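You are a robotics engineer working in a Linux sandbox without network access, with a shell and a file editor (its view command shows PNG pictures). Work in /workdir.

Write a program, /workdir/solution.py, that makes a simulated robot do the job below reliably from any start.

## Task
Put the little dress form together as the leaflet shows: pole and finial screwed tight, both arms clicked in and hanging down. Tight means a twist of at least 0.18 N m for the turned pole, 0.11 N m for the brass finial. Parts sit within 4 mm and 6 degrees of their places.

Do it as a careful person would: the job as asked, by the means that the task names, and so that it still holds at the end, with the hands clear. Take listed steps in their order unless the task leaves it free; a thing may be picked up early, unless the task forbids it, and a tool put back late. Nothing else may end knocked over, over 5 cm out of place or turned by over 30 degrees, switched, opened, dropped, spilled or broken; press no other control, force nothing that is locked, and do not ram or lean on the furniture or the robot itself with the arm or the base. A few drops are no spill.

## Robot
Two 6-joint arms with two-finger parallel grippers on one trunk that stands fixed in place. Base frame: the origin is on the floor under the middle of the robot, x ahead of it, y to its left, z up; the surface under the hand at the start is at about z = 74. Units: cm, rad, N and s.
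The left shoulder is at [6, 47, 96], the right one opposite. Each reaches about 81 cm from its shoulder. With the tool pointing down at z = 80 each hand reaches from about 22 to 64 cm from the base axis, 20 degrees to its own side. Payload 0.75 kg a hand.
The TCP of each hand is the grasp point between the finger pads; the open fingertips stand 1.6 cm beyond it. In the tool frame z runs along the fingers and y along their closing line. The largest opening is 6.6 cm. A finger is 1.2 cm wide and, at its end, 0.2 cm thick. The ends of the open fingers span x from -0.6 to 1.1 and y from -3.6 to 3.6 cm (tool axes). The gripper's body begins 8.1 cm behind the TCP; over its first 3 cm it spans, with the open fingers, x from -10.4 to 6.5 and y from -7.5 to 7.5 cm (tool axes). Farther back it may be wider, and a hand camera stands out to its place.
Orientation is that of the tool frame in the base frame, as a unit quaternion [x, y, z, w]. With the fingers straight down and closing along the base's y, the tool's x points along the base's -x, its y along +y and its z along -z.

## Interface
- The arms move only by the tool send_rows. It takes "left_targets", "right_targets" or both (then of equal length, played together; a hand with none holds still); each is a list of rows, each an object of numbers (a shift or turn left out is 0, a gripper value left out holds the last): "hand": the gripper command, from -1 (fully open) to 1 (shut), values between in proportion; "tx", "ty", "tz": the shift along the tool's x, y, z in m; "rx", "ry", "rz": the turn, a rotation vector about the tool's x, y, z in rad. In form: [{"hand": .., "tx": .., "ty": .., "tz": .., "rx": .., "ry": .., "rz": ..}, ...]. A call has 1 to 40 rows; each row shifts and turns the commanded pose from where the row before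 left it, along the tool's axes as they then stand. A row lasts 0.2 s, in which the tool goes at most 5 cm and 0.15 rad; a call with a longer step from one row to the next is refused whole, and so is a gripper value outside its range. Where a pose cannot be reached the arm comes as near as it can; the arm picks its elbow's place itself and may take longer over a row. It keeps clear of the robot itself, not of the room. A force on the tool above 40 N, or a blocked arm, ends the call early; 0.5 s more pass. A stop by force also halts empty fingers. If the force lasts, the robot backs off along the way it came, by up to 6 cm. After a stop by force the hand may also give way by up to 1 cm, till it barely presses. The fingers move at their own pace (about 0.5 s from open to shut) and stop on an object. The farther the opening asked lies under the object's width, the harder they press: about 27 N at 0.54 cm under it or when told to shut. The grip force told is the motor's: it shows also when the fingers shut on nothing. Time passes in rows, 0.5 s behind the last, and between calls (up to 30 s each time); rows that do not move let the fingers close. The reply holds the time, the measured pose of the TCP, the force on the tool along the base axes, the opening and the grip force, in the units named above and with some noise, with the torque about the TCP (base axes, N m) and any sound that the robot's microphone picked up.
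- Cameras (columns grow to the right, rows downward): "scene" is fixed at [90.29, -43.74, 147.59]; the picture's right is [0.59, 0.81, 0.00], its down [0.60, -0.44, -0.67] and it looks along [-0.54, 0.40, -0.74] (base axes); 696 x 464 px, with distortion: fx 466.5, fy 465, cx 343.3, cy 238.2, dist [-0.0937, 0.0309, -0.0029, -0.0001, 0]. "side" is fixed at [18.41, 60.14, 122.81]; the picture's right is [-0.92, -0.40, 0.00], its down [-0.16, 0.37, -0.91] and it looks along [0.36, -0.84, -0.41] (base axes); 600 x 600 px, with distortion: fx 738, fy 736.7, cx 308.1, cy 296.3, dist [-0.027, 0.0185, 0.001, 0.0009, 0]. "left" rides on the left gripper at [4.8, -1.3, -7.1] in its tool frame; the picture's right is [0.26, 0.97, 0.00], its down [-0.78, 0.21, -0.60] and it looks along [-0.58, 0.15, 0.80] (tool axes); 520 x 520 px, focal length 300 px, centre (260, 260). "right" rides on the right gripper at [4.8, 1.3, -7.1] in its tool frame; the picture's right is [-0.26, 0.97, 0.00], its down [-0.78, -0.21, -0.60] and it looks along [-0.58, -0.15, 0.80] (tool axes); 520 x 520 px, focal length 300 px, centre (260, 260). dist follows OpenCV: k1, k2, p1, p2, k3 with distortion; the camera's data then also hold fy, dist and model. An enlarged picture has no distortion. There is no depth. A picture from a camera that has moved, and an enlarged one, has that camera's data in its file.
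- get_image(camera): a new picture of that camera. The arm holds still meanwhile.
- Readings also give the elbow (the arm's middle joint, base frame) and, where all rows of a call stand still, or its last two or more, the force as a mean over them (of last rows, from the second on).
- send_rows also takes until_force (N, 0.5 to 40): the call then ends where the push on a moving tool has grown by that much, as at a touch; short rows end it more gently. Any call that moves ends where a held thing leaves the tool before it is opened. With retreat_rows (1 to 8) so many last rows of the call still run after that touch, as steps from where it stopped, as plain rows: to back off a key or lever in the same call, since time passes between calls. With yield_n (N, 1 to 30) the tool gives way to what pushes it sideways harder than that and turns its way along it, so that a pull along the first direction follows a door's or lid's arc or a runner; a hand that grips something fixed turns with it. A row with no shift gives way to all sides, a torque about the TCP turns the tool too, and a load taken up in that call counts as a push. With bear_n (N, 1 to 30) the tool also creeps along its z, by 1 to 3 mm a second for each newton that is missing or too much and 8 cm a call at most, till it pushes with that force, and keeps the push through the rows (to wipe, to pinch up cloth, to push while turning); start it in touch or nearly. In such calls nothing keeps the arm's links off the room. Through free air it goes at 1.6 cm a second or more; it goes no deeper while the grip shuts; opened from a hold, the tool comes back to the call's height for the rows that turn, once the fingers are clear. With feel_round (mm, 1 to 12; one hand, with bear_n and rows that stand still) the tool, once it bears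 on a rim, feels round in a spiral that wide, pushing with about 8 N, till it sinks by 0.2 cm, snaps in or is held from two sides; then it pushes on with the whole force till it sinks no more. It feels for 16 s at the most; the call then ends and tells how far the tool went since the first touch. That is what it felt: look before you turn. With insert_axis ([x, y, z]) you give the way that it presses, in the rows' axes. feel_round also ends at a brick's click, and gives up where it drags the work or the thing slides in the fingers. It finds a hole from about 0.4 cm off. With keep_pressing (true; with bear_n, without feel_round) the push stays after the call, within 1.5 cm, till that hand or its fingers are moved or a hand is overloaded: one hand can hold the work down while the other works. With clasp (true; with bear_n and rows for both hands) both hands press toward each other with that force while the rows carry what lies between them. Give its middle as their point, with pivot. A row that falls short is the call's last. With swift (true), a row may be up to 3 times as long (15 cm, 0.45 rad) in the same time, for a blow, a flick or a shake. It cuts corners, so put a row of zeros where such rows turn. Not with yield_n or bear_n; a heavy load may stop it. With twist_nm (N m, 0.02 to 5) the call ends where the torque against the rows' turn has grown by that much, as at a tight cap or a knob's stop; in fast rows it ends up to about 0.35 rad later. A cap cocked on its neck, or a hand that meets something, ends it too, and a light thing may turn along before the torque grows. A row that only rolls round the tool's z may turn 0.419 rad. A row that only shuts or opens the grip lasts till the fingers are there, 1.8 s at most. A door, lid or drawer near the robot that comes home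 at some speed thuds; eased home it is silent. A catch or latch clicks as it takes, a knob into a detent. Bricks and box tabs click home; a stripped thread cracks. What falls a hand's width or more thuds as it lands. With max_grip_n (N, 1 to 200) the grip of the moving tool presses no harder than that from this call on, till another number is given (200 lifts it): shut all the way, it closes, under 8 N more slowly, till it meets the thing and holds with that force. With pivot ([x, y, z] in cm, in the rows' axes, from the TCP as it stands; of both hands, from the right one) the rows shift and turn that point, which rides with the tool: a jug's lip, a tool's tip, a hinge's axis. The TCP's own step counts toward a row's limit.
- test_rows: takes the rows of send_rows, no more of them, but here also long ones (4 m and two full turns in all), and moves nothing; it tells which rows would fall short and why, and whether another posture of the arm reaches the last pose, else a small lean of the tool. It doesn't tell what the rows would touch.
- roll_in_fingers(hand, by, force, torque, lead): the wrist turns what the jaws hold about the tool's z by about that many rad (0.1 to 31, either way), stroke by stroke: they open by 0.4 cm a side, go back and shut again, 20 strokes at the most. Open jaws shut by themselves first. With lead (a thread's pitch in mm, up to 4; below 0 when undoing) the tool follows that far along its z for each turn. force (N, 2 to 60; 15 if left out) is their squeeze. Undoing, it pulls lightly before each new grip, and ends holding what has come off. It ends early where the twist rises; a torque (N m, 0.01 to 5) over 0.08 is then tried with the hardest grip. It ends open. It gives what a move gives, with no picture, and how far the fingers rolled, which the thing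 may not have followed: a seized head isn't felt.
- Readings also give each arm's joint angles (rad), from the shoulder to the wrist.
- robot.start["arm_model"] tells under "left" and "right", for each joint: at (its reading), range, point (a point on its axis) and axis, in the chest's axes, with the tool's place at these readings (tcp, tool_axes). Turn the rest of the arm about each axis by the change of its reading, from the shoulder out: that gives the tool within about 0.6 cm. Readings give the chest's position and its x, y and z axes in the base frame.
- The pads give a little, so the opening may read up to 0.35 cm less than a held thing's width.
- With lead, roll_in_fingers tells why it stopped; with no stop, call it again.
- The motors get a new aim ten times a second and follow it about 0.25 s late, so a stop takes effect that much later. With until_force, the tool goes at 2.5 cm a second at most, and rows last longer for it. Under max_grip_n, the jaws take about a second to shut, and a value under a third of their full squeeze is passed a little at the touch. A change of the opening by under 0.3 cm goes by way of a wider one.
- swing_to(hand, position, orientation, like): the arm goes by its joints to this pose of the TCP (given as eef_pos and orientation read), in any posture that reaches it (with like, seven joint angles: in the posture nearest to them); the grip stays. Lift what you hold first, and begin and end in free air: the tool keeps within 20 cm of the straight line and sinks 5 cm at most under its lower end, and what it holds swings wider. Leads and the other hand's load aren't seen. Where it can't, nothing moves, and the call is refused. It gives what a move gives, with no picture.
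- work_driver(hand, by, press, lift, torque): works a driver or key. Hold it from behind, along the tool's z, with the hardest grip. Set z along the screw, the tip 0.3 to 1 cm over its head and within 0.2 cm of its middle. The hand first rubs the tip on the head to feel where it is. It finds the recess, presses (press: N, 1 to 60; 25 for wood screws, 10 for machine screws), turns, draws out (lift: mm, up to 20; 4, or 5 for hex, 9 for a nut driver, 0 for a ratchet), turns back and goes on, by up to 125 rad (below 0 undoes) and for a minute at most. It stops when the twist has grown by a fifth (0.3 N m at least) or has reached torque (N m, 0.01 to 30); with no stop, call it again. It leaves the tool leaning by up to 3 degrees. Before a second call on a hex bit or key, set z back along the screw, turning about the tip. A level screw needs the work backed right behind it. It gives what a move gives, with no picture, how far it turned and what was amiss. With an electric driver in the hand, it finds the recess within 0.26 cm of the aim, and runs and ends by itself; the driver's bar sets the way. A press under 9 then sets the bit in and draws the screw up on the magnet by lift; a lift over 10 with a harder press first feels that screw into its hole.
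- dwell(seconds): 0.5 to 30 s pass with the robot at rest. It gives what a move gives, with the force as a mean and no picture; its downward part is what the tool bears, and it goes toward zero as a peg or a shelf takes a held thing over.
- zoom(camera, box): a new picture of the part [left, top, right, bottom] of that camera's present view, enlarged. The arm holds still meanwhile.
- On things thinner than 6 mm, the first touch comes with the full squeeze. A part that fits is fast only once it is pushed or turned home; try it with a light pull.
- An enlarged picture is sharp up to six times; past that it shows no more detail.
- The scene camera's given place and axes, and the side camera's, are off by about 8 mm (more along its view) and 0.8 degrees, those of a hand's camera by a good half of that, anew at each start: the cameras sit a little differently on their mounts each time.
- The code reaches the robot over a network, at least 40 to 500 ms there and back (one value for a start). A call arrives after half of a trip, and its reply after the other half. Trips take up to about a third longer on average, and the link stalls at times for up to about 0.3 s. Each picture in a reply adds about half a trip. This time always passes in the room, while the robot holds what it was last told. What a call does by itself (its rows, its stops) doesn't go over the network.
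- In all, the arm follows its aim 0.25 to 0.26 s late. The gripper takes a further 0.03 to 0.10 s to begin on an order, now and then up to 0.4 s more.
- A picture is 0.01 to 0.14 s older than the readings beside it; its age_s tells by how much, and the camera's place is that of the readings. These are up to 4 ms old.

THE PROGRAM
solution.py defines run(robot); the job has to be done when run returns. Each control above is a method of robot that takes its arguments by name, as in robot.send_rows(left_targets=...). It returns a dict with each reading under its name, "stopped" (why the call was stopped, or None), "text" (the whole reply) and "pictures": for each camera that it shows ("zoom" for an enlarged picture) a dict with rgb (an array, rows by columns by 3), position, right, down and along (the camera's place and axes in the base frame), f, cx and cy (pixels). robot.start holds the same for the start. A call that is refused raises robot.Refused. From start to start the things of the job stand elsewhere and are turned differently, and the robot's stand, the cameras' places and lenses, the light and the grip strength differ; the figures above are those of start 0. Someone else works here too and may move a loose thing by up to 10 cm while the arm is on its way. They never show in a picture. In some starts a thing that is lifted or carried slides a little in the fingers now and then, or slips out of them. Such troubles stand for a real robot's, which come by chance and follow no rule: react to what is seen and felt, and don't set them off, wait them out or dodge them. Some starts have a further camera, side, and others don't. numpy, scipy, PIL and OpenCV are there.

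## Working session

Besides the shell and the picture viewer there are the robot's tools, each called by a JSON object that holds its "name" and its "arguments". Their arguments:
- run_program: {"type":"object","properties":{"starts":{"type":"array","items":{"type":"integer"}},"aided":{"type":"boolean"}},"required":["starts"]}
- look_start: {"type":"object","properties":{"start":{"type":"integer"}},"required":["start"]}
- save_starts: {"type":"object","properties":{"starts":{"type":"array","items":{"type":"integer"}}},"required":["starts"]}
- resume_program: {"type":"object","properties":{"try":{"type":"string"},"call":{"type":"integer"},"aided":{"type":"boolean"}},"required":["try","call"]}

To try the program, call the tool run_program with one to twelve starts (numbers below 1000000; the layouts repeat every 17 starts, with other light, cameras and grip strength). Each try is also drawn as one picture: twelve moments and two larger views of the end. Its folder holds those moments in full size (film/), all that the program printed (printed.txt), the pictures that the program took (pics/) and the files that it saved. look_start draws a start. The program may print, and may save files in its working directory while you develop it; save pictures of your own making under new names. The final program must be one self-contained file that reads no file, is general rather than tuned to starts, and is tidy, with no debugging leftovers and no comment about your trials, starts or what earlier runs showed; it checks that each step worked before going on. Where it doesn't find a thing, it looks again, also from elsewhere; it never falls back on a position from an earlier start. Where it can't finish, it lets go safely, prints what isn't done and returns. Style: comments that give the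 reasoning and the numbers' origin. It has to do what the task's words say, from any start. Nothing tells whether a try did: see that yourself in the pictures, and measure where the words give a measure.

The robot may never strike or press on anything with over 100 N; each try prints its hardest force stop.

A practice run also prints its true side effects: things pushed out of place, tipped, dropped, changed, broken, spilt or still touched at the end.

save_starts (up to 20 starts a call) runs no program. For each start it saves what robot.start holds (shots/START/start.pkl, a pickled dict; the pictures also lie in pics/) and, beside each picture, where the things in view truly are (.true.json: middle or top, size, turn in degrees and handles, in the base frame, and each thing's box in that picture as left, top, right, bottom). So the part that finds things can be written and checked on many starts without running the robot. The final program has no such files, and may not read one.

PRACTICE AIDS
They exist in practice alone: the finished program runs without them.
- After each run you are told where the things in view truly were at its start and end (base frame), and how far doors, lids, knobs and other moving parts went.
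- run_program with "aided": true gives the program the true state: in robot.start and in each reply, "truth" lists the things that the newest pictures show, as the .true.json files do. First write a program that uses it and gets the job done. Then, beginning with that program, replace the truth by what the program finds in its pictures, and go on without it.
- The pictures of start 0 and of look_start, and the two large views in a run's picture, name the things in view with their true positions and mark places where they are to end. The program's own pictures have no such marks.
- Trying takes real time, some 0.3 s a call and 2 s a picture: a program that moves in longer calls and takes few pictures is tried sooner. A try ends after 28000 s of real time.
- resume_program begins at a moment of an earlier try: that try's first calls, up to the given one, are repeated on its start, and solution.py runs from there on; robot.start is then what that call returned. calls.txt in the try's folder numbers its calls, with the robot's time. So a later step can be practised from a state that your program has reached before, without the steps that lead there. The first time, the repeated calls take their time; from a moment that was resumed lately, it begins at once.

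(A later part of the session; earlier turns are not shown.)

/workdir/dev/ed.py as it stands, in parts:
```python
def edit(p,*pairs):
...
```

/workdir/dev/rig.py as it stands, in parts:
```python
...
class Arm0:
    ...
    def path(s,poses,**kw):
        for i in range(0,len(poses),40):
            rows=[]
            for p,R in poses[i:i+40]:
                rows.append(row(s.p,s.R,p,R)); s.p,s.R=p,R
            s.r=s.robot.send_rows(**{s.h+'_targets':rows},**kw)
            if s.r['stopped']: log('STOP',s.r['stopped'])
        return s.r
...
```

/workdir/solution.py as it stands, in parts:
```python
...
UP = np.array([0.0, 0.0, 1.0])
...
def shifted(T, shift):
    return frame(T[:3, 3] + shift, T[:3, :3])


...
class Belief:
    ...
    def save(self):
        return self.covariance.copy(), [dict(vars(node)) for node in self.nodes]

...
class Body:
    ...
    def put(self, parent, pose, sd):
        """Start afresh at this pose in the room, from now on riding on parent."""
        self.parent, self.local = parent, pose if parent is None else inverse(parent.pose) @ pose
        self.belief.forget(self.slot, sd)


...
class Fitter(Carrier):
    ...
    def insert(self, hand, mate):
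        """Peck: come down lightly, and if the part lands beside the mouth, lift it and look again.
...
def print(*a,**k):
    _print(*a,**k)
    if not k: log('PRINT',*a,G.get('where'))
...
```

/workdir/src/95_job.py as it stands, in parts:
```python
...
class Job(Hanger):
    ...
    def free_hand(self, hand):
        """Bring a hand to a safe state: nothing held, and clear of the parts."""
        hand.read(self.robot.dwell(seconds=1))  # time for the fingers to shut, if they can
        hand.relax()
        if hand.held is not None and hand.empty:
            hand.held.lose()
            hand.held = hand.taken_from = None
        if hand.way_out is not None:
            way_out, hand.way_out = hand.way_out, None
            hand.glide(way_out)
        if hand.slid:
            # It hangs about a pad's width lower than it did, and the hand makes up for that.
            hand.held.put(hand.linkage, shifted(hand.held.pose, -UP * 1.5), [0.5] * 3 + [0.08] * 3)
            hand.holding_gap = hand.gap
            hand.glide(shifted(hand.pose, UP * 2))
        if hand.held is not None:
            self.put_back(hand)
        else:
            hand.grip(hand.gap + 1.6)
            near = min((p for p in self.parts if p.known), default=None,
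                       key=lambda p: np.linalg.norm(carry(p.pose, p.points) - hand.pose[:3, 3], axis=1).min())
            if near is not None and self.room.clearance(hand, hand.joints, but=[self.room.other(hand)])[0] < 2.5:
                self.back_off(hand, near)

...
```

```bash
cd /workdir; sed -n 1,52p runs/055_start812345/log.txt | grep -v " left \[" | cut -c1-150; cat /tmp/mall.out | cut -c1-330; grep -E "TROUBLE|Traceback|NOWAY|JUMP" /tmp/m1.txt /tmp/m2.txt; pgrep -f mock.py
```

```text
325 yaw was -69.19707693950673
325 >> recover
325 >> free_hand right
327  r relax1 34.46 14.24 111.77 F 0 3 5.8
328  r follow7 34.54 14.14 112.06 F -2 -4 -1.7
328 >> put_down right 
329  r follow38 43.39 -6.26 97.88 F -1 -1 -3.2 q [ 1.15  0.78  1.07 -1.19  1.63 -1.23]
330 v330_right f536 arm 0.84/0/0.3, arm 0.60/1/0.6, torso 0.86/0/0.1 d[-0.06 -0.11 -0.08], torso 0.86/0/0.1 d[-0.06 -0.11 -0.08]
331  r feed 43.20 -6.55 97.11 F 1 2 -0.8
332  r feed 43.21 -6.53 96.65 F 0 -0 0.3
333  r feed 43.33 -6.36 96.63 F 1 2 3.3
334  r feed 43.44 -6.22 96.65 F -2 -7 3.3
335  r feed 43.46 -6.27 96.64 F -2 -5 6.4
336  r feed 43.49 -6.26 96.65 F -1 -3 7.6
337  r relax1 43.53 -6.23 96.62 F -1 -3 -2.8
337 >> let_go right    
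338  r grip1 43.55 -6.24 96.68 F -1 -3 -0.6 gap 2.6 0.1
339  r follow8 39.38 -3.68 98.51 F -2 -4 -0.4
340 v340_right f700 arm 0.80/0/0.2, SPIN 0.2, torso 0.91/28/0.7 d[ 1.22 -1.43  0.05], arm 0.53/1/0.4 d[-0.    0.08 -0.07]
340 >> free_hand left
342  l relax1 27.72 23.20 95.87 F 0 -0 0.1
343  l grip1 27.72 23.21 95.87 F 1 -1 0.5 gap 6.58 0.0
343 >> look_round
344  l follow19 33.09 39.56 110.12 F -2 -1 -1.9 q [-0.28 -0.46  1.91 -0.02  1.35  0.02]
345  r follow38 33.67 -37.72 111.00 F -0 1 0.7 q [ 0.27 -0.46  1.92  0.03  1.34 -0.02]
346 v346_scene f836 cap 1.01/0/1.0, finial 0.97/0/1.0, foot 1.02/0/0.4 d[ 0.13  0.07 -0.  ], torso 0.91/3/0.7 d[0.12 0.08 0.01], arm 0.89/0/1.0, arm 0
347 v347_side f1596 foot 1.01/0/0.5, dish 0.95/1/0.8, torso 0.91/2/1.0, cap 1.00/0/1.0, collar 0.82/0/0.9, pole 0.93/0/0.7, finial 1.00/0/1.0, arm 0.8
348  l follow12 30.06 26.94 104.09 F 2 -1 1.4 q [-0.66 -0.2   1.86 -0.08  1.38  0.03]
348 >> aim left      True cpu 0.1
349 v349_left f300 foot 1.01/0/0.5, dish 0.97/1/0.7, collar 0.95/3/0.8, pole 0.90/0/0.6, torso 0.92/1/1.0
349 == STEP 5 5, the torso t 808.7 real 63 cpu 3
350 v350_scene f836 foot 1.01/0/0.4, dish 0.95/0/0.4, torso 0.93/0/0.7, cap 1.01/0/1.0, finial 0.98/0/1.0, arm 0.86/0/1.0, arm 0.69/0/1.0
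351 v351_side f1596 foot 1.01/0/0.5, dish 0.95/1/0.8, torso 0.90/1/1.0, cap 1.00/0/1.0, collar 0.81/0/0.9, pole 0.93/0/0.7, finial 1.00/0/1.0, arm 0.8
351 >> arrange padded arm   right cost 1.8 pitch 89 -> [ 36.   9. 100.] cpu 0.3
352 v352_scene f836 foot 1.01/0/0.4, dish 0.95/0/0.4, torso 0.92/0/0.7, cap 1.01/0/1.0, finial 0.98/0/1.0, arm 0.85/0/1.0, arm 0.69/0/1.0
353 v353_side f1596 foot 1.01/0/0.5, dish 0.95/0/0.8, torso 0.91/1/1.0, cap 1.00/0/1.0, collar 0.82/0/0.9, pole 0.93/0/0.7, finial 1.00/0/1.0, arm 0.8
353 >> arrange padded arm   right cost 0.9 pitch 89 -> [ 32.  10. 100.] cpu 0.3
354 v354_scene f836 foot 1.01/0/0.4, dish 0.95/0/0.4, torso 0.92/0/0.7, cap 1.01/0/1.0, finial 0.98/0/1.0, arm 0.85/0/1.0, arm 0.69/0/1.0
355 v355_side f1596 foot 1.01/0/0.5, dish 0.95/0/0.8, torso 0.90/1/1.0, cap 1.00/0/1.0, collar 0.82/0/0.9, pole 0.93/0/0.7, finial 1.00/0/1.0, arm 0.8
355 >> arrange linen torso  left cost 0.3 pitch 40 -> [35. 15. 84.] cpu 0.6
355 >> take linen torso left cost 0.3 pitch 40 -> [35. 15. 84.]
356  l follow22 43.50 -4.47 97.57 F -2 1 -0.2 q [-0.96  0.61  1.1   0.05  0.74 -0.13]
357 v357_left f589 torso 0.95/1/0.5 d[-0.08 -0.02 -0.  ], arm 0.78/1/0.2, arm 0.67/0/0.3
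358  l follow5 43.61 -4.62 97.65 F 3 -3 0.9
359  l grip1 43.59 -4.67 97.67 F 2 -3 -1.0 gap 4.87 0.1
360  l follow7 44.58 -6.03 95.82 F -5 6 -0.9
361 v361_left f518 torso 0.95/0/0.5, arm 0.67/1/0.2, arm 0.70/0/0.2
362  l feed 45.05 -6.53 94.92 F -5 7 -0.9
363  l feed 45.46 -6.93 94.55 F -1 2 0.7
364  l feed 45.50 -6.94 94.19 F -5 8 -0.6

S 0;  L, [35., 14., 74.], []; arm R 1.8 p89; arm R 0.9 p89; foot R 1.0 p30; shift foot R 1.0 p30; dish L 1.2 p20; pole L 0.5 p20; collar R 1.6 p40; arm R 1.8 p89; arm R 0.9 p89; torso R 1.4 p70; ODD 2.2 len 93 [[33.0, 11.0, 89.0], [29.0, -28.0, 130.0], [28.0, -28.0, 108.0]] [ 28. -28. 95.] [mount, take, close_on, go]; cap L 0.4 
S 1;  L, [35., 14., 74.], []; arm R 1.1 p89; arm R 1.2 p99; foot L 0.0 p0; shift foot L 0.0 p0; dish L 0.5 p10; pole L 0.2 p10; collar R 1.9 p40; arm R 1.1 p89; arm R 1.2 p99; torso L 0.4 p40; cap L 2.1 p40; finial L 0.5 p10; ODD 1.1 len 78 [[31.0, 4.0, 110.0], [27.0, 2.0, 123.0], [24.0, -4.0, 142.0], [27.0, 0.0, 128.0], [30.0, 
S 2;  L, [36., 15., 74.], []; arm R 1.1 p89; arm R 1.2 p99; foot L 0.6 p10; shift foot L 0.6 p10; dish L 0.3 p0; pole L 1.0 p30; collar L 0.2 p0; arm R 1.1 p89; arm R 1.2 p99; torso L 0.3 p40; cap L 2.2 p40; finial L 0.6 p10; ODD 1.1 len 65 [[32.0, 5.0, 110.0], [28.0, 3.0, 123.0], [26.0, -0.0, 135.0], [26.0, 1.0, 127.0]] [ 33. 8
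S 3;  L, [35., 14., 74.], []; arm R 1.8 p89; arm R 0.8 p89; foot L 0.0 p0; shift foot L 0.0 p0; dish L 0.3 p0; pole R 1.1 p40; collar L 0.3 p10; arm R 1.8 p89; arm R 0.8 p89; torso L 0.3 p40; cap L 1.0 p30; finial L 0.5 p10; ODD 0.7 len 62 [[31.0, 4.0, 110.0], [27.0, 2.0, 123.0], [25.0, -1.0, 135.0], [27.0, 0.0, 128.0], [30.0, 5
S 4;  L, [37., 16., 74.], []; arm R 1.3 p99; arm R 1.2 p99; foot R 1.8 p40; shift foot R 1.8 p40; dish L 0.3 p0; pole L 1.0 p30; collar L 0.0 p0; arm R 1.3 p99; arm R 1.2 p99; torso L 0.2 p40; cap L 1.0 p30; finial L 0.5 p10; ODD 0.9 len 80 [[32.0, 6.0, 110.0], [29.0, 3.0, 123.0], [26.0, -4.0, 142.0], [29.0, 2.0, 127.0], [29.0, 
S 5;  L, [32., 13., 74.], [dish]; shift dish L 0.7 p0; arm R 1.0 p89; arm R 0.8 p89; foot L 1.4 p10; shift foot L 1.4 p10; dish L 0.3 p0; pole L 0.0 p0; collar L 0.5 p10; arm R 0.8 p89; arm R 1.0 p89; torso L 0.1 p20; cap L 0.6 p20; finial L 1.1 p20; ODD 1.1 len 73 [[35.0, 3.0, 110.0], [30.0, -6.0, 135.0], [27.0, 1.0, 128.0]] [ 
S 6;  L, [36., 15., 74.], [cap]; shift cap L 0.6 p0; arm R 1.1 p89; arm R 0.8 p89; foot L 0.6 p10; shift foot L 0.6 p10; dish L 0.3 p0; pole L 0.5 p20; collar R 2.5 p40; arm R 0.8 p89; arm R 1.1 p89; torso L 0.2 p20; cap L 0.5 p10; finial L 0.7 p20; ODD 1.0 len 70 [[28.0, 7.0, 110.0], [30.0, 1.0, 123.0], [28.0, -2.0, 135.0], [27
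S 7;  L, [39., 18., 74.], []; arm R 1.8 p89; arm R 1.0 p89; foot L 1.1 p30; shift foot L 1.1 p30; dish L 0.3 p0; pole L 0.2 p10; collar L 0.0 p0; arm R 1.8 p89; arm R 1.0 p89; torso L 1.0 p60; cap L 0.7 p20; finial L 0.5 p10; ODD 1.0 len 81 [[34.0, 8.0, 110.0], [27.0, -2.0, 142.0], [27.0, 0.0, 134.0]] [ 35. 11. 102.] [screw_fini
S 8;  L, [32., 12., 74.], []; arm R 1.0 p89; arm R 0.8 p89; foot R 0.9 p20; shift foot R 0.9 p20; dish L 0.4 p0; pole R 0.7 p30; collar R 1.5 p40; arm R 1.0 p89; arm R 0.8 p89; torso L 1.0 p60; cap L 0.6 p10; finial L 0.8 p10; ODD 1.4 len 67 [[35.0, 3.0, 113.0], [33.0, -2.0, 126.0], [26.0, -3.0, 135.0], [25.0, 3.0, 122.0]] [ 29.
S 9;  L, [38., 16., 74.], [cap]; shift cap L 0.6 p0; arm R 1.0 p89; arm R 0.8 p89; foot L 1.0 p10; shift foot L 1.0 p10; dish L 0.3 p0; pole L 1.2 p40; collar L 0.1 p0; arm R 0.8 p89; arm R 1.0 p89; torso L 0.1 p20; cap L 0.5 p10; finial L 1.0 p30; ODD 1.2 len 68 [[33.0, 6.0, 110.0], [33.0, 1.0, 135.0], [28.0, 3.0, 134.0], [30.0
S 10;  L, [35., 14., 74.], [torso]; shift torso R 3.2 p50; arm R 1.8 p89; arm R 0.8 p89; foot L 1.0 p10; shift foot L 1.0 p10; dish L 0.3 p0; pole L 0.0 p0; collar L 0.3 p10; arm R 0.8 p89; arm R 1.8 p89; torso R 1.4 p70; cap L 0.5 p10; finial L 1.5 p40; ODD 1.3 len 60 [[31.0, 4.0, 110.0], [30.0, 2.0, 129.0], [30.0, 3.0, 134.0],
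S 11;  L, [35., 14., 74.], [cap]; shift cap L 0.8 p0; arm R 1.0 p89; arm R 0.7 p89; foot L 0.0 p0; shift foot L 0.0 p0; dish L 0.4 p0; pole L 0.0 p0; collar L 1.9 p40; arm R 1.0 p89; arm R 0.7 p89; torso L 0.1 p10; cap L 0.4 p10; finial L 1.1 p30; ODD 1.2 len 63 [[31.0, 4.0, 110.0], [32.0, 2.0, 129.0], [27.0, -0.0, 134.0], [29.0
S 12;  L, [33., 12., 74.], [collar]; shift collar L 0.6 p0; arm R 0.8 p89; arm R 0.9 p89; foot L 0.0 p0; shift foot L 0.0 p0; dish L 0.3 p0; pole L 0.0 p0; collar L 0.0 p0; arm R 0.8 p89; arm R 0.9 p89; torso L 0.2 p20; cap L 0.6 p20; finial L 0.5 p10; ODD 0.9 len 64 [[29.0, 2.0, 110.0], [25.0, 0.0, 123.0], [26.0, -7.0, 135.0], 
S 13;  L, [34., 13., 74.], [dish]; shift dish L 0.7 p0; arm R 1.0 p89; arm R 1.2 p99; foot R 0.8 p20; shift foot R 0.8 p20; dish L 0.3 p0; pole R 1.5 p40; collar L 0.1 p0; arm R 1.0 p89; arm R 1.2 p99; torso L 0.5 p50; cap L 0.5 p10; finial L 1.0 p20; ODD 1.2 len 121 [[30.0, 3.0, 110.0], [24.0, -19.0, 159.0], [26.0, 4.0, 121.0]]
S 14;  L, [37., 16., 74.], []; arm R 1.1 p89; arm R 0.8 p89; foot L 0.0 p0; shift foot L 0.0 p0; dish L 0.3 p0; pole L 0.4 p10; collar L 0.1 p0; arm R 1.1 p89; arm R 0.8 p89; torso L 0.2 p40; cap L 1.2 p20; finial L 0.5 p10; ODD 0.9 len 79 [[32.0, 6.0, 110.0], [29.0, 4.0, 123.0], [26.0, -3.0, 142.0], [26.0, 2.0, 128.0]] [ 33. 9.
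S 15;  L, [35., 15., 74.], []; arm R 1.2 p99; arm R 1.1 p89; foot R 1.3 p30; shift foot R 1.3 p30; dish L 1.0 p20; pole R 1.7 p40; collar L 0.2 p0; arm R 1.2 p99; arm R 1.1 p89; torso R 1.5 p70; cap L 0.3 p0; finial L 1.0 p30; ODD 0.9 len 77 [[31.0, 5.0, 110.0], [29.0, -4.0, 142.0], [26.0, 3.0, 128.0]] [ 32. 8. 103.] [screw_fini
S 16;  L, [35., 14., 74.], [finial]; shift finial L 0.6 p0; arm R 0.9 p89; arm R 1.9 p89; foot L 1.9 p20; shift foot L 1.9 p20; dish L 1.0 p20; pole L 1.2 p40; collar L 0.1 p0; arm R 0.9 p89; arm R 1.9 p89; torso L 0.3 p40; cap L 0.8 p20; finial L 0.5 p10; ODD 0.7 len 62 [[31.0, 4.0, 110.0], [27.0, 2.0, 123.0], [26.0, -1.0, 135.
```

```bash
cd /workdir; python3 - <<'E'
import sys; sys.path.insert(0,'dev')
from ed import edit
edit('src/95_job.py',('''            # It hangs about a pad's width lower than it did, and the hand makes up for that.
            hand.held.put(hand.linkage, shifted(hand.held.pose, -UP * 1.5),''','''            # It may hang lower by the length of a stud, and the hand makes up for that.
            hand.held.put(hand.linkage, shifted(hand.held.pose, -UP * 2),'''))
E
awk 'length>120' src/*.py; python3 dev/build.py; python3 -m py_compile solution.py; python3 -m pyflakes solution.py 2>&1 | head -3; cp solution.py /tmp/solution_v12.py; wc -l solution.py; grep -c -E "pickle|CK=" solution.py
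```

```text
python3.13: No module named pyflakes
3039 solution.py
0
```

{"name": "run_program", "arguments": {"starts": [162,179,165,166,167,168,169,170,171,172,173,174]}}

```text
start 162: the program ran to its end; ended at 1353 s after 862 calls; force stops 0; side effects: none; picture: runs/056_start162/film.png
truly, at the start (base frame, cm): iron foot middle [48.5, 7.0, 76.0], turned -90.0 degrees; pin dish middle [52.7, 25.3, 74.7], turned 13.0 degrees; brass collar middle [47.3, 16.4, 74.7], turned 72.0 degrees; linen torso middle [38.1, -6.1, 85.0], turned -118.0 degrees; neck cap middle [36.8, 13.1, 74.5], turned -52.0 degrees; padded arm middle [53.0, -11.6, 74.9], turned -10.0 degrees; padded arm middle [57.2, -3.6, 74.9], turned 176.0 degrees; turned pole middle [63.6, 7.3, 80.3], turned -121.0 degrees; brass finial middle [65.4, 17.1, 75.8], turned -133.0 degrees; full bobbin middle [55.5, 34.7, 74.6], turned -90.0 degrees; full bobbin middle [55.5, 40.0, 74.6], turned -90.0 degrees; cotton reel middle [61.5, 34.7, 76.2], turned -90.0 degrees; full bobbin middle [55.5, 45.3, 74.6], turned -90.0 degrees; cotton reel middle [61.5, 40.0, 76.2], turned -90.0 degrees; cotton reel middle [61.5, 45.3, 76.2], turned -90.0 degrees; full bobbin middle [55.5, 50.6, 74.6], turned -90.0 degrees
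truly, at the end (base frame, cm): iron foot middle [35.2, 13.6, 76.0], turned -117.0 degrees; pin dish middle [35.2, 13.7, 76.9], turned -23.0 degrees; brass collar middle [35.2, 13.7, 83.7], turned 63.0 degrees; linen torso middle [35.2, 13.7, 95.3], turned 45.0 degrees; neck cap middle [35.1, 13.7, 104.9], turned 128.0 degrees; padded arm middle [39.3, 17.9, 93.5], turned 135.0 degrees; padded arm middle [30.9, 9.5, 93.5], turned -45.0 degrees; turned pole middle [35.2, 13.6, 82.9], turned 72.0 degrees; brass finial middle [35.2, 13.7, 107.2], turned -43.0 degrees; satin ribbon reel middle [57.0, -39.2, 77.1], turned 155.0 degrees; satin ribbon reel middle [57.0, -43.6, 77.1], turned 155.0 degrees; satin ribbon reel middle [57.0, -48.0, 77.1], turned 154.0 degrees; full bobbin middle [55.5, 40.0, 74.6], turned -90.0 degrees; full bobbin middle [55.5, 34.7, 74.6], turned -90.0 degrees; full bobbin middle [55.5, 45.3, 74.6], turned -90.0 degrees; full bobbin middle [55.5, 50.6, 74.6], turned -90.0 degrees
Step 1, the iron foot: the left arm met something hard.
Step 3, the pole, screwed tight: the turned pole does not go onto the iron foot.
The dress form is together.

start 179: the program ran to its end; ended at 1436 s after 709 calls; force stops 0; side effects: none; picture: runs/056_start179/film.png
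truly, at the start (base frame, cm): iron foot middle [48.5, 7.0, 76.0], turned -90.0 degrees; pin dish middle [52.7, 25.3, 74.7], turned 13.0 degrees; brass collar middle [47.3, 16.4, 74.7], turned 72.0 degrees; linen torso middle [38.1, -6.1, 85.0], turned -118.0 degrees; neck cap middle [36.9, 13.1, 74.5], turned -52.0 degrees; padded arm middle [53.0, -11.6, 74.9], turned -10.0 degrees; padded arm middle [57.2, -3.6, 74.9], turned 176.0 degrees; turned pole middle [63.6, 7.3, 80.3], turned -121.0 degrees; brass finial middle [65.4, 17.0, 75.8], turned -133.0 degrees; full bobbin middle [55.5, 34.7, 74.6], turned -90.0 degrees; cotton reel middle [61.5, 34.7, 76.2], turned -90.0 degrees; full bobbin middle [55.5, 40.0, 74.6], turned -90.0 degrees; cotton reel middle [61.5, 40.0, 76.2], turned -90.0 degrees; full bobbin middle [55.5, 45.3, 74.6], turned -90.0 degrees; cotton reel middle [61.5, 45.3, 76.2], turned -90.0 degrees; full bobbin middle [55.5, 50.6, 74.6], turned -90.0 degrees
truly, at the end (base frame, cm): iron foot middle [35.5, 14.9, 76.0], turned 135.0 degrees; pin dish middle [35.5, 14.8, 76.9], turned -118.0 degrees; brass collar middle [35.5, 14.9, 83.7], turned 55.0 degrees; linen torso middle [35.5, 14.9, 95.3], turned 43.0 degrees; neck cap middle [35.5, 14.9, 104.9], turned 139.0 degrees; padded arm middle [39.8, 19.0, 93.5], turned 133.0 degrees; padded arm middle [31.1, 10.9, 93.5], turned -47.0 degrees; turned pole middle [35.5, 14.9, 82.9], turned -29.0 degrees; brass finial middle [35.5, 14.9, 107.2], turned -16.0 degrees; satin ribbon reel middle [57.0, -39.2, 77.1], turned 155.0 degrees; satin ribbon reel middle [57.0, -43.6, 77.1], turned 155.0 degrees; full bobbin middle [55.5, 40.0, 74.6], turned -90.0 degrees; satin ribbon reel middle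 [57.0, -48.0, 77.1], turned 154.0 degrees; full bobbin middle [55.5, 34.7, 74.6], turned -90.0 degrees; full bobbin middle [55.5, 45.3, 74.6], turned -90.0 degrees; full bobbin middle [55.5, 50.6, 74.6], turned -90.0 degrees
The dress form is together.

start 165: the program ran to its end; ended at 1220 s after 752 calls; force stops 0; side effects: none; picture: runs/056_start165/film.png
truly, at the start (base frame, cm): iron foot middle [40.6, 7.5, 76.0], turned -88.0 degrees; pin dish middle [35.9, 24.2, 74.7], turned 142.0 degrees; brass collar middle [30.0, 6.2, 74.7], turned -167.0 degrees; linen torso middle [34.8, -9.3, 85.0], turned -102.0 degrees; neck cap middle [54.8, 5.5, 74.5], turned 180.0 degrees; padded arm middle [56.1, -10.4, 74.9], turned 17.0 degrees; padded arm middle [54.2, -2.0, 74.9], turned -176.0 degrees; turned pole middle [42.1, 16.9, 80.3], turned -93.0 degrees; brass finial middle [51.6, 12.2, 75.8], turned 63.0 degrees; full bobbin middle [50.5, 34.7, 74.6], turned -90.0 degrees; cotton reel middle [56.5, 34.7, 76.2], turned -90.0 degrees; full bobbin middle [50.5, 40.0, 74.6], turned -90.0 degrees; cotton reel middle [56.5, 40.0, 76.2], turned -90.0 degrees; full bobbin middle [50.5, 45.3, 74.6], turned -90.0 degrees; cotton reel middle [56.5, 45.3, 76.2], turned -90.0 degrees
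truly, at the end (base frame, cm): iron foot middle [31.6, 12.5, 76.0], turned -116.0 degrees; pin dish middle [31.6, 12.5, 76.9], turned 101.0 degrees; brass collar middle [31.6, 12.4, 83.7], turned 159.0 degrees; linen torso middle [31.6, 12.4, 95.3], turned 150.0 degrees; neck cap middle [31.7, 12.4, 104.9], turned 46.0 degrees; padded arm middle [36.7, 9.3, 93.5], turned 60.0 degrees; padded arm middle [26.5, 15.3, 93.5], turned -120.0 degrees; turned pole middle [31.6, 12.5, 82.9], turned -130.0 degrees; brass finial middle [31.6, 12.4, 107.2], turned -107.0 degrees; satin ribbon reel middle [52.0, -39.2, 77.1], turned 155.0 degrees; satin ribbon reel middle [52.0, -43.6, 77.1], turned 155.0 degrees; satin ribbon reel middle [52.0, -48.0, 77.1], turned 154.0 degrees; full bobbin middle [50.5, 40.0, 74.6], turned -90.0 degrees; full bobbin middle [50.5, 34.7, 74.6], turned -90.0 degrees; full bobbin middle [50.5, 45.3, 74.6], turned -90.0 degrees; cotton reel middle [56.5, 40.0, 76.2], turned -90.0 degrees
The dress form is together.

start 166: the program ran to its end; ended at 1272 s after 700 calls; force stops 0; side effects: none; picture: runs/056_start166/film.png
truly, at the start (base frame, cm): iron foot middle [39.5, -5.8, 76.0], turned -110.0 degrees; pin dish middle [31.4, 11.1, 74.7], turned -113.0 degrees; brass collar middle [42.9, 16.0, 74.7], turned 24.0 degrees; linen torso middle [31.8, -21.9, 85.0], turned -113.0 degrees; neck cap middle [51.0, -2.9, 74.5], turned -163.0 degrees; padded arm middle [52.5, -24.0, 74.9], turned -20.0 degrees; padded arm middle [49.1, -16.1, 74.9], turned -180.0 degrees; turned pole middle [52.6, -9.5, 80.3], turned -113.0 degrees; brass finial middle [46.2, 7.8, 75.8], turned 1.0 degrees; full bobbin middle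 [50.5, 19.7, 74.6], turned -90.0 degrees; full bobbin middle [50.5, 25.0, 74.6], turned -90.0 degrees; cotton reel middle [56.5, 19.7, 76.2], turned -90.0 degrees; cotton reel middle [56.5, 25.0, 76.2], turned -90.0 degrees; full bobbin middle [50.5, 30.3, 74.6], turned -90.0 degrees; cotton reel middle [56.5, 30.3, 76.2], turned -90.0 degrees; full bobbin middle [50.5, 35.6, 74.6], turned -90.0 degrees
truly, at the end (base frame, cm): iron foot middle [31.7, 12.6, 76.0], turned -88.0 degrees; pin dish middle [31.7, 12.5, 76.9], turned -121.0 degrees; brass collar middle [31.7, 12.6, 83.7], turned 26.0 degrees; linen torso middle [31.6, 12.6, 95.3], turned 45.0 degrees; neck cap middle [31.7, 12.6, 104.9], turned -72.0 degrees; padded arm middle [35.8, 16.9, 93.5], turned 135.0 degrees; padded arm middle [27.4, 8.5, 93.5], turned -45.0 degrees; turned pole middle [31.7, 12.6, 82.9], turned -86.0 degrees; brass finial middle [31.7, 12.6, 107.2], turned -140.0 degrees; full bobbin middle [50.5, 35.6, 74.6], turned -90.0 degrees; full bobbin middle [50.5, 40.9, 74.6], turned -90.0 degrees; full bobbin middle [50.5, 30.3, 74.6], turned -90.0 degrees; cotton reel middle [56.5, 35.6, 76.2], turned -90.0 degrees; cotton reel middle [56.5, 40.9, 76.2], turned -90.0 degrees; satin ribbon reel middle [52.0, -54.2, 77.1], turned 155.0 degrees; full bobbin middle [50.5, 25.0, 74.6], turned -90.0 degrees
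The dress form is together.

start 167: the program ran to its end; ended at 1741 s after 947 calls; force stops 0; side effects: none; picture: runs/056_start167/film.png
truly, at the start (base frame, cm): iron foot middle [40.7, 7.3, 76.0], turned 83.0 degrees; pin dish middle [48.0, 22.3, 74.7], turned 173.0 degrees; brass collar middle [28.2, -3.9, 74.7], turned 83.0 degrees; linen torso middle [30.7, -17.9, 84.9], turned -100.0 degrees; neck cap middle [28.8, 11.5, 74.5], turned 166.0 degrees; padded arm middle [47.2, -13.2, 74.9], turned 2.0 degrees; padded arm middle [46.2, -4.2, 74.9], turned 179.0 degrees; turned pole middle [56.9, 9.3, 80.3], turned -111.0 degrees; brass finial middle [59.7, -14.4, 75.8], turned -2.0 degrees; full bobbin middle [50.5, 29.7, 74.6], turned -90.0 degrees; full bobbin middle [50.5, 35.0, 74.6], turned -90.0 degrees; cotton reel middle [56.5, 29.7, 76.2], turned -90.0 degrees; cotton reel middle [56.5, 35.0, 76.2], turned -90.0 degrees; full bobbin middle [50.5, 40.3, 74.6], turned -90.0 degrees; cotton reel middle [56.5, 40.3, 76.2], turned -90.0 degrees; cotton reel middle [56.5, 45.6, 76.2], turned -90.0 degrees
truly, at the end (base frame, cm): iron foot middle [37.5, 15.3, 76.0], turned 81.0 degrees; pin dish middle [37.4, 15.4, 76.9], turned -172.0 degrees; brass collar middle [37.5, 15.4, 83.7], turned 31.0 degrees; linen torso middle [37.4, 15.4, 95.3], turned 106.0 degrees; neck cap middle [37.4, 15.3, 104.9], turned -175.0 degrees; padded arm middle [39.0, 9.6, 93.5], turned 16.0 degrees; padded arm middle [35.8, 21.1, 93.5], turned -164.0 degrees; turned pole middle [37.5, 15.3, 82.9], turned -143.0 degrees; brass finial middle [37.5, 15.4, 107.2], turned 106.0 degrees; satin ribbon reel middle [52.0, -44.2, 77.1], turned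 155.0 degrees; satin ribbon reel middle [52.0, -48.6, 77.1], turned 155.0 degrees; full bobbin middle [50.5, 40.3, 74.6], turned -90.0 degrees; full bobbin middle [50.5, 35.0, 74.6], turned -90.0 degrees; full bobbin middle [50.5, 45.6, 74.6], turned -90.0 degrees; satin ribbon reel middle [52.0, -53.0, 77.1], turned 154.0 degrees; full bobbin middle [50.5, 29.7, 74.6], turned -90.0 degrees
Step 8, the second padded arm: the padded arm does not click in.
Step 8, the second padded arm: the padded arm is not seen at the shoulder.
The dress form is together.

start 168: the program ran to its end; ended at 1395 s after 681 calls; force stops 0; side effects: none; picture: runs/056_start168/film.png
truly, at the start (base frame, cm): iron foot middle [46.6, -10.4, 76.0], turned -82.0 degrees; pin dish middle [57.6, 5.9, 74.7], turned 5.0 degrees; brass collar middle [43.5, 11.4, 74.7], turned -159.0 degrees; linen torso middle [38.1, -29.6, 84.9], turned -96.0 degrees; neck cap middle [32.2, 1.5, 74.5], turned 80.0 degrees; padded arm middle [55.6, -29.0, 74.9], turned 20.0 degrees; padded arm middle [50.6, -20.9, 74.9], turned 179.0 degrees; turned pole middle [55.8, -13.8, 80.3], turned -92.0 degrees; brass finial middle [33.9, -13.7, 75.8], turned 130.0 degrees; full bobbin middle [55.5, 14.7, 74.6], turned -90.0 degrees; full bobbin middle [55.5, 20.0, 74.6], turned -90.0 degrees; cotton reel middle [61.5, 14.7, 76.2], turned -90.0 degrees; full bobbin middle [55.5, 25.3, 74.6], turned -90.0 degrees
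truly, at the end (base frame, cm): iron foot middle [36.3, 17.0, 76.0], turned -64.0 degrees; pin dish middle [36.3, 17.0, 76.9], turned 112.0 degrees; brass collar middle [36.3, 17.0, 83.7], turned -141.0 degrees; linen torso middle [36.3, 17.0, 95.3], turned 104.0 degrees; neck cap middle [36.3, 17.0, 104.9], turned -119.0 degrees; padded arm middle [37.7, 11.2, 93.5], turned 14.0 degrees; padded arm middle [34.8, 22.8, 93.5], turned -166.0 degrees; turned pole middle [36.3, 17.0, 82.9], turned -117.0 degrees; brass finial middle [36.3, 17.0, 107.2], turned 2.0 degrees; full bobbin middle [55.5, 35.9, 74.6], turned -90.0 degrees; full bobbin middle [55.5, 30.6, 74.6], turned -90.0 degrees; full bobbin middle [55.5, 25.3, 74.6], turned -90.0 degrees; cotton reel middle [61.5, 35.9, 76.2], turned -90.0 degrees; cotton reel middle [61.5, 30.6, 76.2], turned -90.0 degrees
The dress form is together.

start 169: the program ran to its end; ended at 1208 s after 735 calls; force stops 0; side effects: none; picture: runs/056_start169/film.png
truly, at the start (base frame, cm): iron foot middle [43.5, -3.0, 76.0], turned -90.0 degrees; pin dish middle [57.5, 7.7, 74.7], turned -81.0 degrees; brass collar middle [45.3, 18.5, 74.7], turned 18.0 degrees; linen torso middle [34.5, -17.3, 85.0], turned -60.0 degrees; neck cap middle [46.5, 6.1, 74.5], turned 102.0 degrees; padded arm middle [56.4, -17.9, 74.9], turned 4.0 degrees; padded arm middle [49.1, -11.1, 74.9], turned -180.0 degrees; turned pole middle [57.3, -3.1, 80.3], turned -73.0 degrees; brass finial middle [38.1, 18.1, 75.8], turned 120.0 degrees; full bobbin middle [50.5, 24.7, 74.6], turned -90.0 degrees; full bobbin middle [50.5, 30.0, 74.6], turned -90.0 degrees; cotton reel middle [56.5, 24.7, 76.2], turned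 -90.0 degrees; cotton reel middle [56.5, 30.0, 76.2], turned -90.0 degrees; full bobbin middle [50.5, 35.3, 74.6], turned -90.0 degrees; cotton reel middle [56.5, 35.3, 76.2], turned -90.0 degrees; full bobbin middle [50.5, 40.6, 74.6], turned -90.0 degrees
truly, at the end (base frame, cm): iron foot middle [31.1, 11.6, 76.0], turned -89.0 degrees; pin dish middle [31.1, 11.6, 76.9], turned 129.0 degrees; brass collar middle [31.1, 11.6, 83.7], turned 0.0 degrees; linen torso middle [31.1, 11.6, 95.3], turned 164.0 degrees; neck cap middle [31.0, 11.5, 104.9], turned -54.0 degrees; padded arm middle [36.8, 9.9, 93.5], turned 74.0 degrees; padded arm middle [25.3, 13.1, 93.5], turned -106.0 degrees; turned pole middle [31.1, 11.6, 82.9], turned -71.0 degrees; brass finial middle [31.1, 11.6, 107.2], turned 13.0 degrees; satin ribbon reel middle [52.0, -49.2, 77.1], turned 155.0 degrees; full bobbin middle [50.5, 40.6, 74.6], turned -90.0 degrees; full bobbin middle [50.5, 35.3, 74.6], turned -90.0 degrees; full bobbin middle [50.5, 45.9, 74.6], turned -90.0 degrees; full bobbin middle [50.5, 30.0, 74.6], turned -90.0 degrees; satin ribbon reel middle [52.0, -53.6, 77.1], turned 155.0 degrees; cotton reel middle [56.5, 40.6, 76.2], turned -90.0 degrees
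Step 6, the neck cap: the neck cap is not where it was.
The dress form is together.

start 170: the program ran to its end; ended at 1215 s after 710 calls; force stops 0; side effects: none; picture: runs/056_start170/film.png
truly, at the start (base frame, cm): iron foot middle [42.3, -12.1, 76.0], turned -92.0 degrees; pin dish middle [54.9, 4.5, 74.7], turned 68.0 degrees; brass collar middle [56.3, -4.2, 74.7], turned 36.0 degrees; linen torso middle [33.9, -28.5, 84.9], turned 128.0 degrees; neck cap middle [31.9, -2.2, 74.5], turned -25.0 degrees; padded arm middle [51.2, -27.0, 74.9], turned -5.0 degrees; padded arm middle [49.1, -21.1, 74.9], turned -180.0 degrees; turned pole middle [47.8, -0.9, 80.3], turned -90.0 degrees; brass finial middle [30.3, -9.9, 75.8], turned -157.0 degrees; satin ribbon reel middle [52.0, -59.2, 77.1], turned 155.0 degrees; full bobbin middle [50.5, 14.7, 74.6], turned -90.0 degrees; full bobbin middle [50.5, 20.0, 74.6], turned -90.0 degrees; satin ribbon reel middle [52.0, -63.6, 77.1], turned 155.0 degrees; cotton reel middle [56.5, 14.7, 76.2], turned -90.0 degrees; full bobbin middle [50.5, 25.3, 74.6], turned -90.0 degrees; satin ribbon reel middle [62.0, -59.2, 77.1], turned 155.0 degrees
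truly, at the end (base frame, cm): iron foot middle [35.3, 15.3, 76.0], turned -13.0 degrees; pin dish middle [35.3, 15.2, 76.9], turned -81.0 degrees; brass collar middle [35.3, 15.3, 83.7], turned 122.0 degrees; linen torso middle [35.4, 15.3, 95.3], turned -135.0 degrees; neck cap middle [35.3, 15.3, 104.9], turned 80.0 degrees; padded arm middle [39.6, 19.5, 93.5], turned 135.0 degrees; padded arm middle [31.2, 11.1, 93.5], turned -45.0 degrees; turned pole middle [35.3, 15.3, 82.9], turned -129.0 degrees; brass finial middle [35.3, 15.3, 107.2], turned -43.0 degrees; full bobbin middle [50.5, 35.9, 74.6], turned -90.0 degrees; full bobbin middle [50.5, 30.6, 74.6], turned -90.0 degrees; cotton reel middle [56.5, 35.9, 76.2], turned -90.0 degrees; full bobbin middle [50.5, 25.3, 74.6], turned -90.0 degrees; cotton reel middle [56.5, 30.6, 76.2], turned -90.0 degrees; cotton reel middle [56.5, 25.3, 76.2], turned -90.0 degrees; full bobbin middle [50.5, 20.0, 74.6], turned -90.0 degrees
Step 2, the pin dish: the pin dish is not where it was.
The dress form is together.

start 171: the program ran to its end; ended at 1461 s after 744 calls; force stops 0; side effects: none; picture: runs/056_start171/film.png
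truly, at the start (base frame, cm): iron foot middle [40.9, 10.0, 76.0], turned -91.0 degrees; pin dish middle [41.6, -3.6, 74.7], turned -158.0 degrees; brass collar middle [60.5, -17.9, 74.7], turned -62.0 degrees; linen torso middle [32.4, -19.4, 85.0], turned -102.0 degrees; neck cap middle [54.2, -0.9, 74.5], turned -90.0 degrees; padded arm middle [48.5, -24.2, 74.9], turned -17.0 degrees; padded arm middle [46.9, -13.2, 74.9], turned -175.0 degrees; turned pole middle [50.8, 6.1, 80.3], turned -72.0 degrees; brass finial middle [37.5, -28.6, 75.8], turned 99.0 degrees; full bobbin middle [50.5, 19.7, 74.6], turned -90.0 degrees; satin ribbon reel middle [52.0, -54.2, 77.1], turned 155.0 degrees; full bobbin middle [50.5, 25.0, 74.6], turned -90.0 degrees; cotton reel middle [56.5, 19.7, 76.2], turned -90.0 degrees; satin ribbon reel middle [52.0, -58.6, 77.1], turned 155.0 degrees; satin ribbon reel middle [62.0, -54.2, 77.1], turned 155.0 degrees; cotton reel middle [56.5, 25.0, 76.2], turned -90.0 degrees
truly, at the end (base frame, cm): iron foot middle [35.3, 14.8, 76.0], turned -155.0 degrees; pin dish middle [35.3, 14.8, 76.9], turned 150.0 degrees; brass collar middle [35.3, 14.8, 83.7], turned 0.0 degrees; linen torso middle [35.3, 14.8, 95.3], turned 46.0 degrees; neck cap middle [35.3, 14.8, 104.9], turned 59.0 degrees; padded arm middle [39.4, 19.1, 93.5], turned 136.0 degrees; padded arm middle [31.1, 10.6, 93.5], turned -44.0 degrees; turned pole middle [35.3, 14.8, 82.9], turned -150.0 degrees; brass finial middle [35.3, 14.8, 107.2], turned 154.0 degrees; full bobbin middle [50.5, 40.9, 74.6], turned -90.0 degrees; full bobbin middle [50.5, 35.6, 74.6], turned -90.0 degrees; full bobbin middle [50.5, 30.3, 74.6], turned -90.0 degrees; cotton reel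 middle [56.5, 40.9, 76.2], turned -90.0 degrees; cotton reel middle [56.5, 35.6, 76.2], turned -90.0 degrees; satin ribbon reel middle [52.0, -54.2, 77.1], turned 155.0 degrees; full bobbin middle [50.5, 25.0, 74.6], turned -90.0 degrees
The dress form is together.

start 172: the program ran to its end; ended at 1232 s after 657 calls; force stops 0; side effects: none; picture: runs/056_start172/film.png
truly, at the start (base frame, cm): iron foot middle [34.0, -2.0, 76.0], turned 65.0 degrees; pin dish middle [46.7, 11.2, 74.7], turned -13.0 degrees; brass collar middle [27.4, 9.1, 74.7], turned 69.0 degrees; linen torso middle [31.1, -16.1, 84.9], turned 27.0 degrees; neck cap middle [48.2, 1.7, 74.5], turned 152.0 degrees; padded arm middle [47.2, -23.3, 74.9], turned 12.0 degrees; padded arm middle [49.9, -15.6, 74.9], turned -178.0 degrees; turned pole middle [46.6, -9.7, 80.3], turned -72.0 degrees; brass finial middle [53.5, -8.4, 75.8], turned 99.0 degrees; full bobbin middle [50.5, 19.7, 74.6], turned -90.0 degrees; full bobbin middle [50.5, 25.0, 74.6], turned -90.0 degrees; cotton reel middle [56.5, 19.7, 76.2], turned -90.0 degrees; cotton reel middle [56.5, 25.0, 76.2], turned -90.0 degrees; full bobbin middle [50.5, 30.3, 74.6], turned -90.0 degrees; cotton reel middle [56.5, 30.3, 76.2], turned -90.0 degrees; full bobbin middle [50.5, 35.6, 74.6], turned -90.0 degrees
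truly, at the end (base frame, cm): iron foot middle [36.4, 14.7, 76.0], turned 86.0 degrees; pin dish middle [36.3, 14.7, 76.9], turned -12.0 degrees; brass collar middle [36.3, 14.8, 83.7], turned 25.0 degrees; linen torso middle [36.4, 14.7, 95.3], turned -135.0 degrees; neck cap middle [36.4, 14.6, 104.9], turned 33.0 degrees; padded arm middle [40.6, 18.8, 93.5], turned 135.0 degrees; padded arm middle [32.2, 10.4, 93.5], turned -45.0 degrees; turned pole middle [36.4, 14.7, 82.9], turned 171.0 degrees; brass finial middle [36.3, 14.7, 107.2], turned -74.0 degrees; full bobbin middle [50.5, 40.9, 74.6], turned -90.0 degrees; full bobbin middle [50.5, 35.6, 74.6], turned -90.0 degrees; full bobbin middle [50.5, 30.3, 74.6], turned -90.0 degrees; satin ribbon reel middle [52.0, -54.2, 77.1], turned 155.0 degrees; cotton reel middle [56.5, 40.9, 76.2], turned -90.0 degrees; cotton reel middle [56.5, 35.6, 76.2], turned -90.0 degrees; full bobbin middle [50.5, 25.0, 74.6], turned -90.0 degrees
The dress form is together.

start 173: the program ran to its end; ended at 1501 s after 830 calls; force stops 0; side effects: none; picture: runs/056_start173/film.png
truly, at the start (base frame, cm): iron foot middle [38.4, 17.1, 76.0], turned 107.0 degrees; pin dish middle [31.9, -0.9, 74.7], turned 126.0 degrees; brass collar middle [39.4, -3.9, 74.7], turned 83.0 degrees; linen torso middle [29.4, -18.7, 85.0], turned -91.0 degrees; neck cap middle [52.0, 1.5, 74.5], turned 96.0 degrees; padded arm middle [44.6, -19.6, 74.9], turned -2.0 degrees; padded arm middle [49.3, -12.1, 74.9], turned -174.0 degrees; turned pole middle [58.4, -0.7, 80.3], turned -78.0 degrees; brass finial middle [61.7, -19.9, 75.8], turned 77.0 degrees; full bobbin middle [50.5, 24.7, 74.6], turned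 -90.0 degrees; full bobbin middle [50.5, 30.0, 74.6], turned -90.0 degrees; cotton reel middle [56.5, 24.7, 76.2], turned -90.0 degrees; cotton reel middle [56.5, 30.0, 76.2], turned -90.0 degrees; full bobbin middle [50.5, 35.3, 74.6], turned -90.0 degrees; cotton reel middle [56.5, 35.3, 76.2], turned -90.0 degrees; satin ribbon reel middle [52.0, -49.2, 77.1], turned 155.0 degrees
truly, at the end (base frame, cm): iron foot middle [34.9, 13.6, 76.0], turned -78.0 degrees; pin dish middle [34.8, 13.6, 76.9], turned -44.0 degrees; brass collar middle [34.9, 13.5, 83.7], turned 84.0 degrees; linen torso middle [34.9, 13.6, 95.3], turned 45.0 degrees; neck cap middle [34.9, 13.6, 104.9], turned -144.0 degrees; padded arm middle [39.1, 17.8, 93.5], turned 135.0 degrees; padded arm middle [30.6, 9.5, 93.5], turned -45.0 degrees; turned pole middle [34.9, 13.6, 82.9], turned 111.0 degrees; brass finial middle [34.9, 13.6, 107.2], turned -169.0 degrees; full bobbin middle [50.5, 40.6, 74.6], turned -90.0 degrees; full bobbin middle [50.5, 35.3, 74.6], turned -90.0 degrees; full bobbin middle [50.5, 45.9, 74.6], turned -90.0 degrees; satin ribbon reel middle [52.0, -49.2, 77.1], turned 155.0 degrees; full bobbin middle [50.5, 30.0, 74.6], turned -90.0 degrees; cotton reel middle [56.5, 40.6, 76.2], turned -90.0 degrees; cotton reel middle [56.5, 35.3, 76.2], turned -90.0 degrees
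Step 5, the torso: the linen torso is not seen over the turned pole.
The dress form is together.

start 174: the program ran to its end; ended at 1315 s after 704 calls; force stops 0; side effects: none; picture: runs/056_start174/film.png
truly, at the start (base frame, cm): iron foot middle [43.5, -11.5, 76.0], turned -89.0 degrees; pin dish middle [30.9, 3.8, 74.7], turned -108.0 degrees; brass collar middle [38.6, 4.1, 74.7], turned 24.0 degrees; linen torso middle [31.4, -18.9, 84.9], turned 3.0 degrees; neck cap middle [44.9, 0.5, 74.5], turned 108.0 degrees; padded arm middle [52.8, -30.1, 74.9], turned -1.0 degrees; padded arm middle [51.2, -21.5, 74.9], turned 175.0 degrees; turned pole middle [56.2, -1.3, 80.3], turned -91.0 degrees; brass finial middle [55.8, -12.0, 75.8], turned -31.0 degrees; full bobbin middle [50.5, 14.7, 74.6], turned -90.0 degrees; full bobbin middle [50.5, 20.0, 74.6], turned -90.0 degrees; cotton reel middle [56.5, 14.7, 76.2], turned -90.0 degrees; full bobbin middle [50.5, 25.3, 74.6], turned -90.0 degrees; cotton reel middle [56.5, 20.0, 76.2], turned -90.0 degrees; cotton reel middle [56.5, 25.3, 76.2], turned -90.0 degrees; full bobbin middle [50.5, 30.6, 74.6], turned -90.0 degrees
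truly, at the end (base frame, cm): iron foot middle [37.0, 16.5, 76.0], turned -28.0 degrees; pin dish middle [37.0, 16.6, 76.9], turned -119.0 degrees; brass collar middle [37.0, 16.5, 83.7], turned 39.0 degrees; linen torso middle [37.0, 16.5, 95.3], turned -150.0 degrees; neck cap middle [37.0, 16.4, 104.9], turned -118.0 degrees; padded arm middle [42.2, 19.4, 93.5], turned 120.0 degrees; padded arm middle [31.9, 13.4, 93.5], turned -60.0 degrees; turned pole middle [37.0, 16.5, 82.9], turned 113.0 degrees; brass finial middle [37.0, 16.5, 107.2], turned 159.0 degrees; full bobbin middle [50.5, 35.9, 74.6], turned -90.0 degrees; full bobbin middle [50.5, 30.6, 74.6], turned -90.0 degrees; cotton reel middle [56.5, 35.9, 76.2], turned -90.0 degrees; full bobbin middle [50.5, 25.3, 74.6], turned -90.0 degrees; cotton reel middle [56.5, 30.6, 76.2], turned -90.0 degrees; cotton reel middle [56.5, 25.3, 76.2], turned -90.0 degrees; full bobbin middle [50.5, 20.0, 74.6], turned -90.0 degrees
Step 1, the iron foot: the iron foot is not where it was.
Step 2, the pin dish: the left arm was stopped: stopped in row 8 (left hand): the held thing left the tool; the commanded pose is now the measured one.
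The dress form is together.
```

```bash
cd /workdir; cmp solution.py /tmp/solution_v12.py && echo same; python3 - <<'E'
from PIL import Image,ImageDraw
import glob,os
def pics(r): return sorted(glob.glob('runs/%s/pics/*.png'%r),key=lambda p:int(os.path.basename(p).split('_')[0]))
def sheet(ps,out,W=200,n=7):
    S=Image.new('RGB',(W*n,W*((len(ps)+n-1)//n)))
    for i,p in enumerate(ps):
        im=Image.open(p).convert('RGB');im.thumbnail((W,W));ImageDraw.Draw(im).text((2,2),os.path.basename(p),fill=(255,255,0));S.paste(im,(i%n*W,i//n*W))
    S.save(out)
sheet(pics('056_start167')[-8:],'/tmp/s1.png',330,4)
ps=pics('056_start173'); print(len(ps)); sheet(ps[int(len(ps)*.47):int(len(ps)*.47)+35],'/tmp/s2.png')
ps=pics('056_start162'); sheet(ps[22:50],'/tmp/s3.png')
E
```

```text
same
207
```

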